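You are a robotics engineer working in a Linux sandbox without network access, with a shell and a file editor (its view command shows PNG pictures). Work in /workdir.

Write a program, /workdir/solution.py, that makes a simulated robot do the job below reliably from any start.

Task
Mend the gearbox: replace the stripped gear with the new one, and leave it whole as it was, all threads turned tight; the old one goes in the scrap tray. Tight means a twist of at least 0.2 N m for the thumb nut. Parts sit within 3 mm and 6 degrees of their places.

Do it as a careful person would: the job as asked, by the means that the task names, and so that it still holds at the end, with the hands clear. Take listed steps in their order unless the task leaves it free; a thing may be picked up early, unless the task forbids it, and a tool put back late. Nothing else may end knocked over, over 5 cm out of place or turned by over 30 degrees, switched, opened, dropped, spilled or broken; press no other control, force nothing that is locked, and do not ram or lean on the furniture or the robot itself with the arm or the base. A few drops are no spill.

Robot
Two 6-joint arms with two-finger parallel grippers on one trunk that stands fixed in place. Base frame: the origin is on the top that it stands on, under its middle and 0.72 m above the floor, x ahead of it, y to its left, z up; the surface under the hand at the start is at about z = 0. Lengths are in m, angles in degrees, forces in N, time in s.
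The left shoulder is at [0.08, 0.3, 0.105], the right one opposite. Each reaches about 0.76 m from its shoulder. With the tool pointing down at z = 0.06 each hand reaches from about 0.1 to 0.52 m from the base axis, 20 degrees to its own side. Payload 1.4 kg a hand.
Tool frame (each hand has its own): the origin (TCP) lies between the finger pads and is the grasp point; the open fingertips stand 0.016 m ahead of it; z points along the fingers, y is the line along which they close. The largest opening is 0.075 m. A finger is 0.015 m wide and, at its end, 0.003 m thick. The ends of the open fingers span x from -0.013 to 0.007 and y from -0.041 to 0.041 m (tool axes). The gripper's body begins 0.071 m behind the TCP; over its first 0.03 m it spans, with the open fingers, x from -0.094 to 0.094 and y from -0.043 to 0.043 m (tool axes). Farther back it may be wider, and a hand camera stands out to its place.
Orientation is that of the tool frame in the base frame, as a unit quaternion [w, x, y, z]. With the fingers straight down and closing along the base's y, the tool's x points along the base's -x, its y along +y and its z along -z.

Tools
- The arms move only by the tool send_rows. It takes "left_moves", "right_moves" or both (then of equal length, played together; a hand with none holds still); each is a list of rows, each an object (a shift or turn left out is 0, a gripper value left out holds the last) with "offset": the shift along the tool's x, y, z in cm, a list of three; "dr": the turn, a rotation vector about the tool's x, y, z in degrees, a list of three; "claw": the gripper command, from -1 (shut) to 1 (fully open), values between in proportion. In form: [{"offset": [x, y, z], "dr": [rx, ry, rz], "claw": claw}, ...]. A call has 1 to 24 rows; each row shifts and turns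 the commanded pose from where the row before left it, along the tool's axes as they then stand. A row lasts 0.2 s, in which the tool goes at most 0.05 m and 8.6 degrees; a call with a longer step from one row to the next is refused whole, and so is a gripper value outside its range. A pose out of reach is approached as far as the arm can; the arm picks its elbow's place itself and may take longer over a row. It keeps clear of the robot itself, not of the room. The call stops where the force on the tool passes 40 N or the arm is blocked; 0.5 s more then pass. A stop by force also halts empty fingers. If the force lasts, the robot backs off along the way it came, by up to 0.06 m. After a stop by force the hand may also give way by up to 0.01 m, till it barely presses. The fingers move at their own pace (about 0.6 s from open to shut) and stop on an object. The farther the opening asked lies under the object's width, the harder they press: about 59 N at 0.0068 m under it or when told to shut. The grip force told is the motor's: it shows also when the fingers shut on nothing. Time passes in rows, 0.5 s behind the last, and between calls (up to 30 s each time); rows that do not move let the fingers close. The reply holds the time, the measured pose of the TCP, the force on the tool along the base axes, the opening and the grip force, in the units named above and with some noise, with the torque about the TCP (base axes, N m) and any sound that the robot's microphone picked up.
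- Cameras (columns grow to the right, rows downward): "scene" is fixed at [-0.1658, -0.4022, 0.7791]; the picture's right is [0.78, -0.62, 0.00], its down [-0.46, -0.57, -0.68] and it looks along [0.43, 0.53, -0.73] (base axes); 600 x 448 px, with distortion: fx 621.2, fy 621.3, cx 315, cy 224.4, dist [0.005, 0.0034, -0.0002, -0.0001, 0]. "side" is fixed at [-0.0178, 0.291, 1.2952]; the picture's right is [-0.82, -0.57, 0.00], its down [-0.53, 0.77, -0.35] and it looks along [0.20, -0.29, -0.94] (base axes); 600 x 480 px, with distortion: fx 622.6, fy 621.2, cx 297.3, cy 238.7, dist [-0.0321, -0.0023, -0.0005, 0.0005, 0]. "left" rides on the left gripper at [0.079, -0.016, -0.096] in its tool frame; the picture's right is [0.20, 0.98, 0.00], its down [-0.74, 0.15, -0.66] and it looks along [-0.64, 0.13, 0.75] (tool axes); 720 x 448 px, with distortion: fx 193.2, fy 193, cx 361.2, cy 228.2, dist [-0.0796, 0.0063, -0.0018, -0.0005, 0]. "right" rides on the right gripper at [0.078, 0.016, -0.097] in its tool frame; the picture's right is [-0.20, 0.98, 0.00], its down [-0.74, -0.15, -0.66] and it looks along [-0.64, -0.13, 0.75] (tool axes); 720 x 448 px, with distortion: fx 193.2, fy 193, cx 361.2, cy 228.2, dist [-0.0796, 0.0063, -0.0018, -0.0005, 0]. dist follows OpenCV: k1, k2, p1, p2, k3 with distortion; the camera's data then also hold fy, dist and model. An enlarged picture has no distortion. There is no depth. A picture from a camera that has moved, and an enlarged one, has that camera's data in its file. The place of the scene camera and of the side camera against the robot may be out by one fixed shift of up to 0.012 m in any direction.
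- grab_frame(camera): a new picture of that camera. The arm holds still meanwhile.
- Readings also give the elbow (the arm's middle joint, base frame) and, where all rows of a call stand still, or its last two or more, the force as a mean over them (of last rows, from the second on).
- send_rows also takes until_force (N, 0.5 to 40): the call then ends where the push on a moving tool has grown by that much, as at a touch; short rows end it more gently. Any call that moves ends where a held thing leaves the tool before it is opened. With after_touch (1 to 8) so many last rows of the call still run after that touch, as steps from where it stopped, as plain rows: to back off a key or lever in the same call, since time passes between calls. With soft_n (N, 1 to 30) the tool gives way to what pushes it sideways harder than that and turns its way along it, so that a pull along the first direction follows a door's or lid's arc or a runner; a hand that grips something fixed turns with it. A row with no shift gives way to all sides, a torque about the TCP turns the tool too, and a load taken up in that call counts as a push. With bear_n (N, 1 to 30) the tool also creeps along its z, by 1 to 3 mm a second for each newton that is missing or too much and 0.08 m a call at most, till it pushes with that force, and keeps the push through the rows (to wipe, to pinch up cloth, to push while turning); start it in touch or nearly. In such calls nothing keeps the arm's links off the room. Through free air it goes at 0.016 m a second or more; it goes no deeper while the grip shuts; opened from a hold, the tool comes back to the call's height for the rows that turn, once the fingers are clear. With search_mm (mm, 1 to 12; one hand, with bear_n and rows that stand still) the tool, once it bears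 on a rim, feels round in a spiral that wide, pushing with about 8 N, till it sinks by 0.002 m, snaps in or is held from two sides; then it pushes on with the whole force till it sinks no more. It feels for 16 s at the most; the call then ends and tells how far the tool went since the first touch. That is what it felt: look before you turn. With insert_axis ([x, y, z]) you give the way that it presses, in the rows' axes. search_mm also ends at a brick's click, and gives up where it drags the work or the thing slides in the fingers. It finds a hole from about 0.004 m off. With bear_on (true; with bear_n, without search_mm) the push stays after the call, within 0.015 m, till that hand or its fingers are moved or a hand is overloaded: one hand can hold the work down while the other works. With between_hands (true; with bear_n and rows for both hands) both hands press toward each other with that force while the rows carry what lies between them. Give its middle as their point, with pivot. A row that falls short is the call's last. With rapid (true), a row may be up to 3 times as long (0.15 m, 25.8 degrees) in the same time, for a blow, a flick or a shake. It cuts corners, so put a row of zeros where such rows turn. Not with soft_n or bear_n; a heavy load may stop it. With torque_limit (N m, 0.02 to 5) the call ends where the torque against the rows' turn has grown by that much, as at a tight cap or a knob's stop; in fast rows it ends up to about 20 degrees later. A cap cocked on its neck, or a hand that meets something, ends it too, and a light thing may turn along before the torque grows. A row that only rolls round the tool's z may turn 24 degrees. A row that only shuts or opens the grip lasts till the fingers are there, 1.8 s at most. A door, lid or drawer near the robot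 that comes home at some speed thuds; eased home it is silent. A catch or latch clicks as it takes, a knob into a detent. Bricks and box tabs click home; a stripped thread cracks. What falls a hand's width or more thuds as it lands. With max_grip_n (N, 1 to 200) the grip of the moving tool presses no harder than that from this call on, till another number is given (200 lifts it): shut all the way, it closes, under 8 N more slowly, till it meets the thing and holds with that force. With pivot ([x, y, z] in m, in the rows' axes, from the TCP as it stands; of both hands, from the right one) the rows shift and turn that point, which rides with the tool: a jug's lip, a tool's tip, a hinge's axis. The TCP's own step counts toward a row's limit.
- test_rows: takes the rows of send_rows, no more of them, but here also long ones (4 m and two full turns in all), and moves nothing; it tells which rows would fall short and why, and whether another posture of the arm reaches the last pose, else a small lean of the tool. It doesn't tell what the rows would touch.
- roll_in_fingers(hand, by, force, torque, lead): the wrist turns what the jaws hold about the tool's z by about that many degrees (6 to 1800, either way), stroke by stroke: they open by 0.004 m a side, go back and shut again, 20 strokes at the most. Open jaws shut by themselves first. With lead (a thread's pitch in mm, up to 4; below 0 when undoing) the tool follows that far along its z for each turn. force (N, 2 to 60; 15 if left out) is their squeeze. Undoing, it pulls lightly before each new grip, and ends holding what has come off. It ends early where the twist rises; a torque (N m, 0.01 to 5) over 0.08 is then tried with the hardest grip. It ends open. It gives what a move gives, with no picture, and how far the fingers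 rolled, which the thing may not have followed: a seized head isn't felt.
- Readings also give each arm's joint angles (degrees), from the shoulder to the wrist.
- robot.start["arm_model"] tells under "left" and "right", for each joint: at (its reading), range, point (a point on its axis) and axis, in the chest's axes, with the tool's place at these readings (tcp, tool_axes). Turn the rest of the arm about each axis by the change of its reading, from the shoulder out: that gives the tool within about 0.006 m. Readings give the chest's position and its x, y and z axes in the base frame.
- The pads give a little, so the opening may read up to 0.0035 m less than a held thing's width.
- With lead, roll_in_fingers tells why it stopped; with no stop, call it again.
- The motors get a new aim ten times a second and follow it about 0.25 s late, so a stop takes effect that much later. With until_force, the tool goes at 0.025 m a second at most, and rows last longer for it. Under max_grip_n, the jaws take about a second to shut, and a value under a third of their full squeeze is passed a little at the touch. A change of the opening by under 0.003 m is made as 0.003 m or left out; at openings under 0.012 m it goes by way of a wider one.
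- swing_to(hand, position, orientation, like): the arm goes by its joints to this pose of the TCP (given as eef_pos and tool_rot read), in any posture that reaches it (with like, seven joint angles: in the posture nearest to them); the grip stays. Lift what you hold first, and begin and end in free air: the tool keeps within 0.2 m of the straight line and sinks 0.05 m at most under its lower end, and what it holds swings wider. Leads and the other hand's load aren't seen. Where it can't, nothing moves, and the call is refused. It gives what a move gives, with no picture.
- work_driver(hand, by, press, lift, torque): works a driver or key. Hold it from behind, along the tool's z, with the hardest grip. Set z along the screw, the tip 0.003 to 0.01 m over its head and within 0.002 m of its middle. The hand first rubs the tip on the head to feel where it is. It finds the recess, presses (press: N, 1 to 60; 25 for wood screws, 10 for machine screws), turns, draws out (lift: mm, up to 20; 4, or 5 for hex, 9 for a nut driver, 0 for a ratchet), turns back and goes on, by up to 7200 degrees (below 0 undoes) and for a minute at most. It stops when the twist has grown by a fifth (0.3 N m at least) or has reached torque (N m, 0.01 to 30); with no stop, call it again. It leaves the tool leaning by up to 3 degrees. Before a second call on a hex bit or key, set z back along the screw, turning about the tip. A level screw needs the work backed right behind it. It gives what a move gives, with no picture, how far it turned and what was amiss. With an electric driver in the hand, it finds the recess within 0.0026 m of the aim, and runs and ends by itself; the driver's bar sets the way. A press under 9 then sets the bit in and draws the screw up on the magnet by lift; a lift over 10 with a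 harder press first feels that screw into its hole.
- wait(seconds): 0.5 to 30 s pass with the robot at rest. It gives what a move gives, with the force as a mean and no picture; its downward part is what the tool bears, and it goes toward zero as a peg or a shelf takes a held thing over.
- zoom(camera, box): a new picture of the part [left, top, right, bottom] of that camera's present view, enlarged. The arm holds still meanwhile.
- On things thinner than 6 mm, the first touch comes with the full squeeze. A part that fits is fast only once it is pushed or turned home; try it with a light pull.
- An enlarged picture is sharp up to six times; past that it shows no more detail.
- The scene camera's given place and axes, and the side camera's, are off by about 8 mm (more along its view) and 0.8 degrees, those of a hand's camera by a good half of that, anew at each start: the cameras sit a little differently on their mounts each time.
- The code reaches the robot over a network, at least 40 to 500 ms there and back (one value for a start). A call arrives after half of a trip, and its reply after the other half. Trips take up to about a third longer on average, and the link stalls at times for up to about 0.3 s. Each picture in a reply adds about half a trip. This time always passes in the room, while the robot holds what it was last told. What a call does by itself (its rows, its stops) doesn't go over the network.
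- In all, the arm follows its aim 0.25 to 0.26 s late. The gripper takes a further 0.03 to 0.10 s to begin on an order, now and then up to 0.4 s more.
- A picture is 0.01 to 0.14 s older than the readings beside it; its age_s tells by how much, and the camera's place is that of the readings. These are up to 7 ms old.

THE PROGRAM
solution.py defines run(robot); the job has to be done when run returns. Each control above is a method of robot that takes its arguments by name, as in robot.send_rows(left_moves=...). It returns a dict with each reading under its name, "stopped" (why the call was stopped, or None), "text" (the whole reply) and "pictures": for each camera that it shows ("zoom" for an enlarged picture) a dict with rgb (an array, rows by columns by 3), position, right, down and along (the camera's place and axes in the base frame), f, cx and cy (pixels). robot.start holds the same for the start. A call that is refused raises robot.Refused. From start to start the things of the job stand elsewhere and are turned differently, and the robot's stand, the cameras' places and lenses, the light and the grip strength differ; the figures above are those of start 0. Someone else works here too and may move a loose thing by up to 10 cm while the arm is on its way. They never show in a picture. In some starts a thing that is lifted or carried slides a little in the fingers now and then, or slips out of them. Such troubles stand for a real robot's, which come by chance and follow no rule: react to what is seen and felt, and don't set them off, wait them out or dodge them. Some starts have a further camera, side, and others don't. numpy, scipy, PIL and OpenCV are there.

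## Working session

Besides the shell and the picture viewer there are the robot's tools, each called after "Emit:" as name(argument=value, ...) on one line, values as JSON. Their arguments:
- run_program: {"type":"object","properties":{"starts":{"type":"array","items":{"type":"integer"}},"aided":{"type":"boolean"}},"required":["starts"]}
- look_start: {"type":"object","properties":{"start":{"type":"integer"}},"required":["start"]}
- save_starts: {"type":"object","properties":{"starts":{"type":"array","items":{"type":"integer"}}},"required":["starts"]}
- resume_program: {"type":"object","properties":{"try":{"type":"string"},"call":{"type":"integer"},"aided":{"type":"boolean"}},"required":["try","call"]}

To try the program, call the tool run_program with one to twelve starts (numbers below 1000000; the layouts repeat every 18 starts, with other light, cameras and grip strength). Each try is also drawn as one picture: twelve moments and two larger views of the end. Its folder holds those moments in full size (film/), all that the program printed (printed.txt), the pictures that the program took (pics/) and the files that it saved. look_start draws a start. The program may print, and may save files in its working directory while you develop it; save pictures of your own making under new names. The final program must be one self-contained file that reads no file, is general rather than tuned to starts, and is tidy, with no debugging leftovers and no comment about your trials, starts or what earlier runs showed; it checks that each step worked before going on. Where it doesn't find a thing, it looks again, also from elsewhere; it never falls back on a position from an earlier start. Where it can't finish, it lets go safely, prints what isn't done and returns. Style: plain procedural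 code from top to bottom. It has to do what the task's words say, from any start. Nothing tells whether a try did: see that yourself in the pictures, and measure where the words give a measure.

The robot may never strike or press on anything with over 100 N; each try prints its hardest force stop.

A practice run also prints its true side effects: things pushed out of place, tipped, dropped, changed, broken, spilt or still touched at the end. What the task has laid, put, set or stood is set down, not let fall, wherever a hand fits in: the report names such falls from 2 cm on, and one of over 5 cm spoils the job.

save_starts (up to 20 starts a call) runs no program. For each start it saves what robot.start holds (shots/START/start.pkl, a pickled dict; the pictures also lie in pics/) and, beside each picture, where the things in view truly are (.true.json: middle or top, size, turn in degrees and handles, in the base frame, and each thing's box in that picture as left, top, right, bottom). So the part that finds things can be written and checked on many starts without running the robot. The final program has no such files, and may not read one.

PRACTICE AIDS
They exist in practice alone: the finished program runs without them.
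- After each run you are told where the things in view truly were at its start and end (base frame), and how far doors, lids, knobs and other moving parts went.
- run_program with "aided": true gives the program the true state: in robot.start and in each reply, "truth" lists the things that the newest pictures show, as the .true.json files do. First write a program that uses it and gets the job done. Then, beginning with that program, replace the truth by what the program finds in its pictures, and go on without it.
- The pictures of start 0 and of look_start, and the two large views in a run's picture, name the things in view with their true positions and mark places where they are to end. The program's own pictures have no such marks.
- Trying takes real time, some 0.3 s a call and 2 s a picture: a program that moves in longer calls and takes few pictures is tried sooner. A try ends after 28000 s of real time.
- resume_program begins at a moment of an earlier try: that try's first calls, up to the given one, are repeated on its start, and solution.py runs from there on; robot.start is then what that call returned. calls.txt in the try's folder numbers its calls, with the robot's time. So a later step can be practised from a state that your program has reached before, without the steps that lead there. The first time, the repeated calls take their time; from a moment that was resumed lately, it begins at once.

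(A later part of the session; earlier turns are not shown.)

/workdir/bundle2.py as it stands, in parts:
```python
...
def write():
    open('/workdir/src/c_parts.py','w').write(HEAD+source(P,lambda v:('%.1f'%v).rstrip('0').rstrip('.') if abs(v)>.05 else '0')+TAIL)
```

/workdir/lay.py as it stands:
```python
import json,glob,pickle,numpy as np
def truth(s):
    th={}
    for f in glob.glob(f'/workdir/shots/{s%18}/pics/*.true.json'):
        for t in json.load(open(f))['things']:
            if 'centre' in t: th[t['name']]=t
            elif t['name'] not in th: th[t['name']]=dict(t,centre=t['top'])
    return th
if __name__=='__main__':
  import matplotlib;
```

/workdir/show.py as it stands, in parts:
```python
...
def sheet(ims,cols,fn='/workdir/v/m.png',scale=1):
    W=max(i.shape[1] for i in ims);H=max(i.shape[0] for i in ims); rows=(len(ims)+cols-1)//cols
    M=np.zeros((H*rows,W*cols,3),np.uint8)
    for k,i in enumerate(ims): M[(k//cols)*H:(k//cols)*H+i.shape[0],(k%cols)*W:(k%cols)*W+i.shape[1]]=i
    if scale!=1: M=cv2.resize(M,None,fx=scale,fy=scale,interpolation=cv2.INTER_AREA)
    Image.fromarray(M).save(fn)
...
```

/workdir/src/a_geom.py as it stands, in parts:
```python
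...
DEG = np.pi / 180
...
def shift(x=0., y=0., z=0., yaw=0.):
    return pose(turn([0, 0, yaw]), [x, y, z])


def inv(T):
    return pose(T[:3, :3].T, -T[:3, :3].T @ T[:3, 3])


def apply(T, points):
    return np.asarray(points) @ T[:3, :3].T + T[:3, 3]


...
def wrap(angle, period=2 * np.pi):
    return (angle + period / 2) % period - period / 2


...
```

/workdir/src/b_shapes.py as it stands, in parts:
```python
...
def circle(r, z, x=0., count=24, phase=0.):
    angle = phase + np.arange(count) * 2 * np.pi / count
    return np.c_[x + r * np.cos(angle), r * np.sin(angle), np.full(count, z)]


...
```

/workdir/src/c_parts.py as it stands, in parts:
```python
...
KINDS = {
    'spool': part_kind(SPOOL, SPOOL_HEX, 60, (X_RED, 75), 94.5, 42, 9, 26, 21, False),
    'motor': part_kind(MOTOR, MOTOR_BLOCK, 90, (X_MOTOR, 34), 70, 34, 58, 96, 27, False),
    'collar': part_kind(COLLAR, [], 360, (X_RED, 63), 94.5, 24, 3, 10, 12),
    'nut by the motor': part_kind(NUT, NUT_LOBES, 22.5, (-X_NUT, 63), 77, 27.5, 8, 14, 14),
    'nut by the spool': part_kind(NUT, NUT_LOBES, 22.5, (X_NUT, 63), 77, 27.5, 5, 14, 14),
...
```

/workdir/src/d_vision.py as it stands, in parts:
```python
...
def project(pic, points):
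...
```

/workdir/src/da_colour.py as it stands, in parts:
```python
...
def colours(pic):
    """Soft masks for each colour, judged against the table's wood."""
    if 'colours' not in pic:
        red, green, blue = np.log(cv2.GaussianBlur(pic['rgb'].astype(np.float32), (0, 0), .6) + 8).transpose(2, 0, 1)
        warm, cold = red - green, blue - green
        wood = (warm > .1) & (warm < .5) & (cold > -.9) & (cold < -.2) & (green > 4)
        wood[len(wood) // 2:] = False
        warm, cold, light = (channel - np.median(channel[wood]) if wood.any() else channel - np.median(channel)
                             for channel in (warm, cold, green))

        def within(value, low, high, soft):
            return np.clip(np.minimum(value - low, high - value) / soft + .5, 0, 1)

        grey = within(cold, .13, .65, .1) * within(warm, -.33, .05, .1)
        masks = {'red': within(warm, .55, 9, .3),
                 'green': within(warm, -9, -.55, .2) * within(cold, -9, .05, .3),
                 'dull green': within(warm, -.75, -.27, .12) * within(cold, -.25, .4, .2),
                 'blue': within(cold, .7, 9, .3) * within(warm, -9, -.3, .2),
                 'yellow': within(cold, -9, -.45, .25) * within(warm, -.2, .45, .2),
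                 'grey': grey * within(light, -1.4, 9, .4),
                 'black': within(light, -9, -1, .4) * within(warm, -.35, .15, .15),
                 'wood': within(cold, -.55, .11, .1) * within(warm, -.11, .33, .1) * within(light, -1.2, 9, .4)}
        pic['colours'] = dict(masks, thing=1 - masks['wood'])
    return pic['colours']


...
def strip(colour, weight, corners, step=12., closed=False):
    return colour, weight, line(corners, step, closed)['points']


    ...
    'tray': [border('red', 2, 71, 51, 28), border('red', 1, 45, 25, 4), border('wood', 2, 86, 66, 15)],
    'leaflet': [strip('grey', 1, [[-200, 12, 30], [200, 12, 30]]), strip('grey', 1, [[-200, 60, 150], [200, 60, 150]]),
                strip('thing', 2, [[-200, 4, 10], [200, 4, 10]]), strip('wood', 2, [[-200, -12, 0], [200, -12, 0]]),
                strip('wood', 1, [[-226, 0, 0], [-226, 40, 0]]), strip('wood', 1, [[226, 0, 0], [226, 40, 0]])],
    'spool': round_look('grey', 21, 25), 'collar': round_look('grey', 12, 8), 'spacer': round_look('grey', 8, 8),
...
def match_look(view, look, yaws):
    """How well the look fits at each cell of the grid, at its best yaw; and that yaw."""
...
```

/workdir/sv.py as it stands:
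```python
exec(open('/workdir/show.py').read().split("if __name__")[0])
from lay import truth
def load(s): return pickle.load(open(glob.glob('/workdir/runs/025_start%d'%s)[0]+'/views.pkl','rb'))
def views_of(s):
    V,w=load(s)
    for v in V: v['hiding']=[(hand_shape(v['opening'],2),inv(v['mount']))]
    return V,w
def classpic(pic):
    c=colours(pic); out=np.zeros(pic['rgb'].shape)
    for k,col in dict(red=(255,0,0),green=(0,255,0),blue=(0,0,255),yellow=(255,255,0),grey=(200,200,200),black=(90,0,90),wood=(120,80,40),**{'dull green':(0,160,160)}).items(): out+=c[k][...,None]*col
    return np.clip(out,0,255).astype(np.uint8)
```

View /workdir/v/m.png

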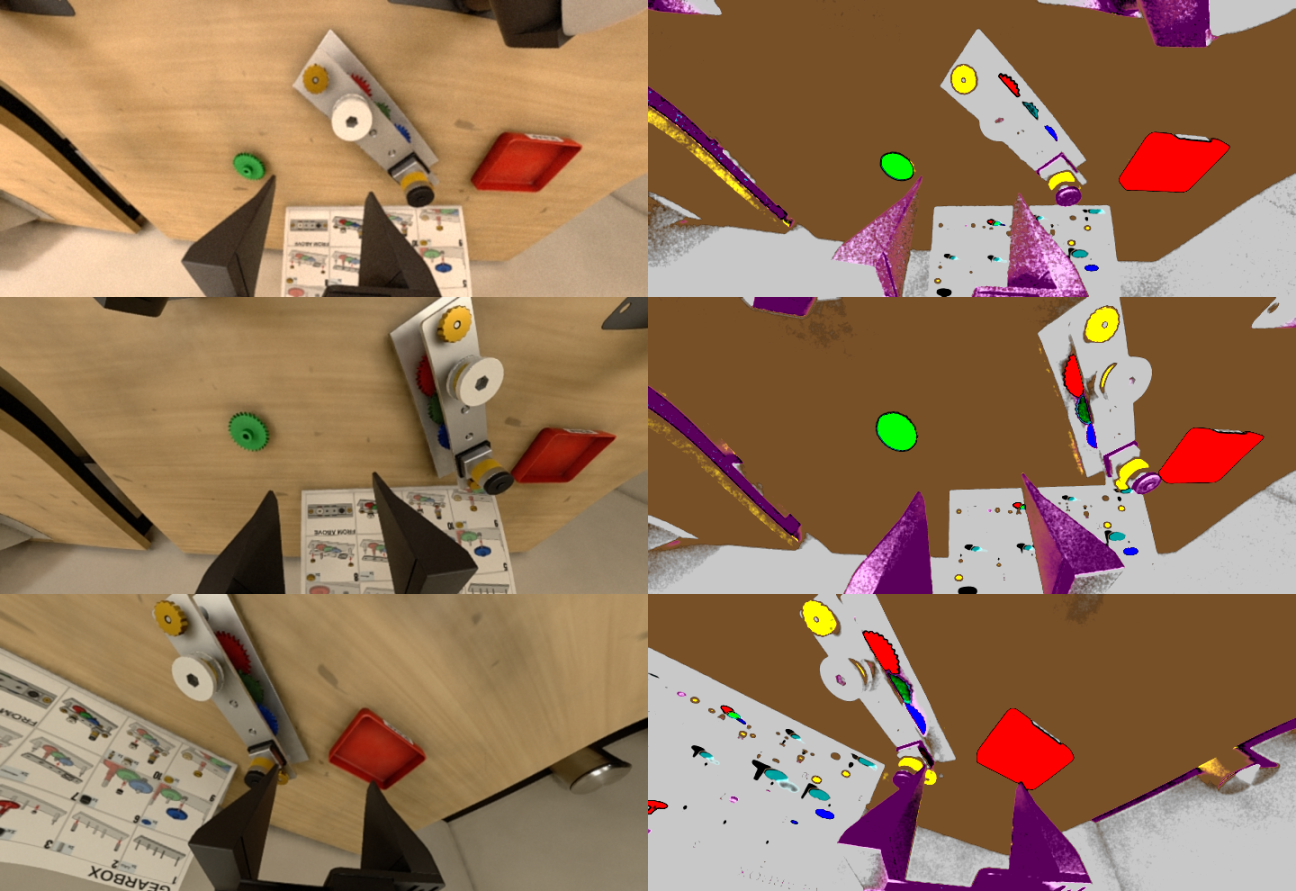

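```bash
cd /workdir; cat > t1.py <<'E'
exec(open('/workdir/sv.py').read())
import time
def box_look(names):
    look=list(LOOKS['gearbox'])
    for n in names:
        for colour,weight,points in LOOKS[n][:2]:
            if colour in ('yellow','blue') or n=='spool' and colour=='grey': look.append((colour,.5,points+KINDS[n]['seat'][:3,3]))
    return look
T={'gearbox':('gearbox base',np.arange(0,360,5)*DEG,360),'tray':('scrap tray',np.arange(0,180,6)*DEG,180),'new gear':('gear',[0],360),'leaflet':('leaflet',np.arange(-130,-49,3)*DEG,360)}
for s in (36,37,38,41,45,46,50,51,53):
    V,w=views_of(s); t=truth(s)
    t.setdefault('leaflet',{'centre':[.538,.025],'yaw':-93})
    for name,(tn,yaws,per) in T.items():
        look=box_look(KINDS) if name=='gearbox' else LOOKS[name]
        c=np.array(t[tn]['centre'][:2]); y0=t[tn]['yaw']*DEG
        if name=='leaflet': c=c-.0965*np.array([-np.sin(y0),np.cos(y0)])
        out=[]; t0=time.time()
        for v in V:
            S,Y=match_look(v,look,yaws); i=np.unravel_index(S.argmax(),S.shape)
            e=(GRID[i]-c)*1000; dy=wrap(Y[i]-y0,per*DEG)/DEG if len(yaws)>1 else 0
            out.append('%.2f'%S[i]+('(%3d%4d%3d)'%(*e,dy) if np.abs(e).max()<80 and abs(dy)<20 else ' X          '))
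        print(s,'%-8s'%name,' '.join(out),'%.1f'%(time.time()-t0))
E
python3 t1.py
```

```text
36 gearbox  0.51(-19 -24 -6) 0.69(-27   0 -1) 0.49(-31   3 -1) 0.54(-11   3 -6) 0.70(-15   3  3) 0.52(-23  -8  8) 4.2
36 tray     0.56(-10 -12 -4) 0.95(-10   0 -4) 0.82(-14   3 -4) 0.42 X           0.88(-22 -16  6) 0.68(-26 -40 -4) 1.0
36 new gear 0.43 X           0.92(-26   5  0) 0.83(-30  -2  0) 0.83(-10  -2  0) 1.00(  1  -2  0) 0.96( -2  -6  0) 0.4
36 leaflet  0.67 X           0.76 X           0.68 X           0.82(-26  25  0) 0.74 X           0.85(-14  13  4) 1.4
37 gearbox  0.48 X           0.54(-10  -1 -1) 0.60( -6   2 -1) 0.45 X           0.64( 21 -17 -1) 0.44 X           4.0
37 tray     0.86(  2 -17 -3) 0.83(  2 -21 -9) 0.60 X           0.42 X           0.71 X           0.43 X           1.0
37 new gear 0.42 X           0.87(-17   0  0) 0.43 X           0.81(  3 -48  0) 0.69( 11  -8  0) 0.74( 19 -32  0) 0.4
37 leaflet  0.91( -8 -24  0) 0.88(-20 -12  0) 0.97(-12  -8 -4) 0.72 X           0.84 X           0.84 X           1.3
38 gearbox  0.46 X           0.50 X           0.47 X           0.46 X           0.64(  9  10 -3) 0.52 X           4.0
38 tray     0.74 X           0.79( -7  -8  0) 0.74 X           0.66( -7 -40  0) 0.68(  1   0  0) 0.73( 17   0  0) 1.0
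38 new gear 0.44 X           0.92( -1 -14  0) 0.52(  7 -10  0) 0.92(  7 -18  0) 0.91( 11   9  0) 0.90( 15   1  0) 0.4
38 leaflet  0.70 X           0.69( -7  14 -4) 0.76 X           0.89( 20  10 -1) 0.72( 12 -61 -8) 0.74( 36  74 -4) 1.3
41 gearbox  0.44 X           0.63( -2   8 -1) 0.63( -6  16 -1) 0.42 X           0.67(  1  32 -1) 0.57(  1  44  3) 4.2
41 tray     0.91(-10  -1 -3) 0.87(  6  10 -3) 0.92( -2  10 -3) 0.44 X           0.78( 21  70 -3) 0.42 X           1.1
41 new gear 0.45 X           0.92(-15  28  0) 0.40 X           0.99( 25   4  0) 0.99(-11  32  0) 1.00(  9  20  0) 0.4
41 leaflet  0.68 X           0.83(-14  -6 -1) 0.71 X           0.73 X           0.78( 13  17 -1) 0.82( 37   5 -8) 1.4
45 gearbox  0.46( 28  12  3) 0.65( 12 -11  3) 0.48 X           0.48 X           0.69(  0  20 -1) 0.51(  0  20  3) 5.2
45 tray     0.89( 20  12  3) 0.87( -4  -7  3) 0.94( 12  -3  3) 0.43 X           0.81( 20  28 -9) 0.42 X           1.4
45 new gear 0.45 X           0.93( 45 -32  0) 0.44 X           0.86( 25   3  0) 0.84(-22  19  0) 0.91(  1  11  0) 0.6
45 leaflet  0.81( 38  57  2) 0.72 X           0.82 X           0.78( 42 -62 -6) 0.77 X           0.86( 30  25  0) 1.4
46 gearbox  0.47 X           0.62(  4  -2  3) 0.49(  8   1  0) 0.45 X           0.51(-12 -18  0) 0.51(  8 -14-11) 4.1
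46 tray     0.94(  0   4  3) 0.89( -4   4  3) 0.94( -4   8  3) 0.41 X           0.72 X           0.41 X           1.0
46 new gear 0.43 X           0.91(  8   6  0) 0.45 X           0.98( -3  18  0) 0.96(-11 -13  0) 0.98(-15 -13  0) 0.4
46 leaflet  0.66 X           0.84( -2   1  3) 0.71( 25  77  5) 0.94(-10  21  0) 0.79(-26 -22  0) 0.96(-30 -18  0) 1.4
50 gearbox  0.46 X           0.54 X           0.47 X           0.71(  1  -8  0) 0.67(  1  11  0) 0.71(  9  11  0) 4.1
50 tray     0.80(-28  -3  3) 0.84( -4  36 -3) 0.80(-16  24  3) 0.43 X           0.82( 12  24 -3) 0.43 X           1.0
50 new gear 0.43 X           0.92( -9  48  0) 0.87(-17  64  0) 0.62(  6 -19  0) 0.97(  6  16  0) 0.80(  3   8  0) 0.4
50 leaflet  0.76 X           0.80 X           0.86 X           0.78 X           0.79 X           0.82 X           1.4
51 gearbox  0.54( -3   0  0) 0.68( -3  -7  0) 0.48( -3   0  0) 0.42 X           0.76(  9   8  0) 0.44 X           4.5
51 tray     0.84(  2   0  3) 0.85( -2 -27  3) 0.49 X           0.43 X           0.67( 14 -11 -9) 0.43 X           1.2
51 new gear 0.43 X           0.92( -1  -5  0) 0.44 X           0.79(  3 -33  0) 0.87(  3   6  0) 0.48( 15  -9  0) 0.5
51 leaflet  0.79(  0  37 -5) 0.74 X           0.85( -7 -10  0) 0.64 X           0.75 X           0.78( 24 -22  0) 1.5
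53 gearbox  0.60(-17  -7 -1) 0.68(  3   4 -1) 0.67( -9   4 -1) 0.43 X           0.57( -9 -23 -1) 0.44 X           4.5
53 tray     0.88( -6  -9 -3) 0.86( 17   2 -9) 0.58 X           0.42 X           0.76( -2 -41 -9) 0.43 X           1.1
53 new gear 0.41 X           0.93(-16  19  0) 0.62(-24  27  0) 0.44(  3   3  0) 0.99( -5  -8  0) 0.80(-13 -12  0) 0.5
53 leaflet  0.79 X           0.77 X           0.89(-30   9 -4) 0.69 X           0.84(-22 -22  2) 0.83(-18 -34  0) 1.5
```

```bash
cd /workdir; python3 - <<'E'
s=open('src/da_colour.py').read()
s=s.replace("""        pic['colours'] = dict(masks, thing=1 - masks['wood'])
""","""        printed = cv2.dilate(np.maximum(masks['blue'], masks['dull green']), np.ones((25, 25)))
        pic['colours'] = dict(masks, thing=1 - masks['wood'], printed=printed)
""")
s=s.replace("""strip('grey', 1, [[-200, 12, 30], [200, 12, 30]]), strip('grey', 1, [[-200, 60, 150], [200, 60, 150]]),
                strip('thing', 2, [[-200, 4, 10], [200, 4, 10]]), strip('wood', 2, [[-200, -12, 0], [200, -12, 0]]),
                strip('wood', 1, [[-226, 0, 0], [-226, 40, 0]]), strip('wood', 1, [[226, 0, 0], [226, 40, 0]])],""",
"""strip('grey', 2, [[-204, 4, 10], [204, 4, 10]]), strip('grey', 1, [[-204, 60, 150], [204, 60, 150]]),
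                strip('printed', .7, [[-150, 45, 110], [150, 45, 110]]), strip('wood', 2, [[-204, -10, 0], [204, -10, 0]]),
                strip('wood', .7, [[-222, 0, 0], [-222, 30, 0]]), strip('wood', .7, [[222, 0, 0], [222, 30, 0]]),
                strip('grey', .7, [[-200, 8, 20], [-180, 8, 20]]), strip('grey', .7, [[200, 8, 20], [180, 8, 20]])],""")
open('src/da_colour.py','w').write(s)
s=open('t1.py').read()
s=s.replace("in T.items():","in [(k,T[k]) for k in sys.argv[1:]]:")
open('t1.py','w').write(s)
E
python3 t1.py leaflet
```

```text
36 leaflet  0.54 X           0.73 X           0.62 X           0.81(-22  21  0) 0.65 X           0.80(-14   5  7) 1.9
37 leaflet  0.87( -8 -16  0) 0.86(-16 -12  0) 0.95(-16  -8  0) 0.63 X           0.76 X           0.69( 39 -48 -6) 1.8
38 leaflet  0.65( 16   6  4) 0.71( -3  -5  0) 0.76(  4 -17 -1) 0.84( 20   6 -1) 0.69( 16 -69 -4) 0.75( 24  -9  0) 1.8
41 leaflet  0.64(-14  17  0) 0.77( -2  -2 -1) 0.67( -6  25  0) 0.67 X           0.78( 13  21 -8) 0.78( 37   9 -8) 1.9
45 leaflet  0.76( 30  29  2) 0.71( 18 -46  8) 0.81( 30 -58  4) 0.70( 50 -10 -4) 0.72( 14   5  0) 0.92( 30  21  0) 1.8
46 leaflet  0.56( 33  29 12) 0.81(  1  13  0) 0.69 X           0.93(-10  13  0) 0.75(-30 -30  0) 0.87(-26 -22  0) 2.0
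50 leaflet  0.70(-46  24  4) 0.76 X           0.71(-58  48  2) 0.68( 21 -19 -4) 0.65 X           0.68 X           1.8
51 leaflet  0.76( 12 -50  9) 0.66 X           0.81( -7   9  0) 0.57(  0 -50  0) 0.65 X           0.77( 20 -26 -2) 1.9
53 leaflet  0.75 X           0.65 X           0.86(-30   9  0) 0.63(  9 -26 -6) 0.79(-26 -22  0) 0.85(-14 -46  0) 2.0
```

```bash
cd /workdir; python3 - <<'E'
exec(open('/workdir/sv.py').read())
V,w=views_of(50); ims=[]
for k in (1,3,4,5):
    v=V[k]; S,Y=match_look(v,LOOKS['leaflet'],np.arange(-130,-49,3)*DEG); i=np.unravel_index(S.argmax(),S.shape)
    im=v['pic']['rgb'].copy()
    for c,_,p in LOOKS['leaflet']:
        for u in project(v['pic'],apply(inv(v['camera'])@shift(*GRID[i],0,Y[i]),p)): cv2.circle(im,(int(u[0]),int(u[1])),2,(255,0,255) if c=='wood' else (0,0,255),-1)
    ims.append(im[:360]); print(GRID[i],Y[i]/DEG)
sheet(ims,2,scale=.8)
E
```

```text
[0.43 0.07] -130.0
[ 0.52 -0.04] -97.0
[ 0.38 -0.08] -109.0
[ 0.42 -0.01] -118.00000000000001
```

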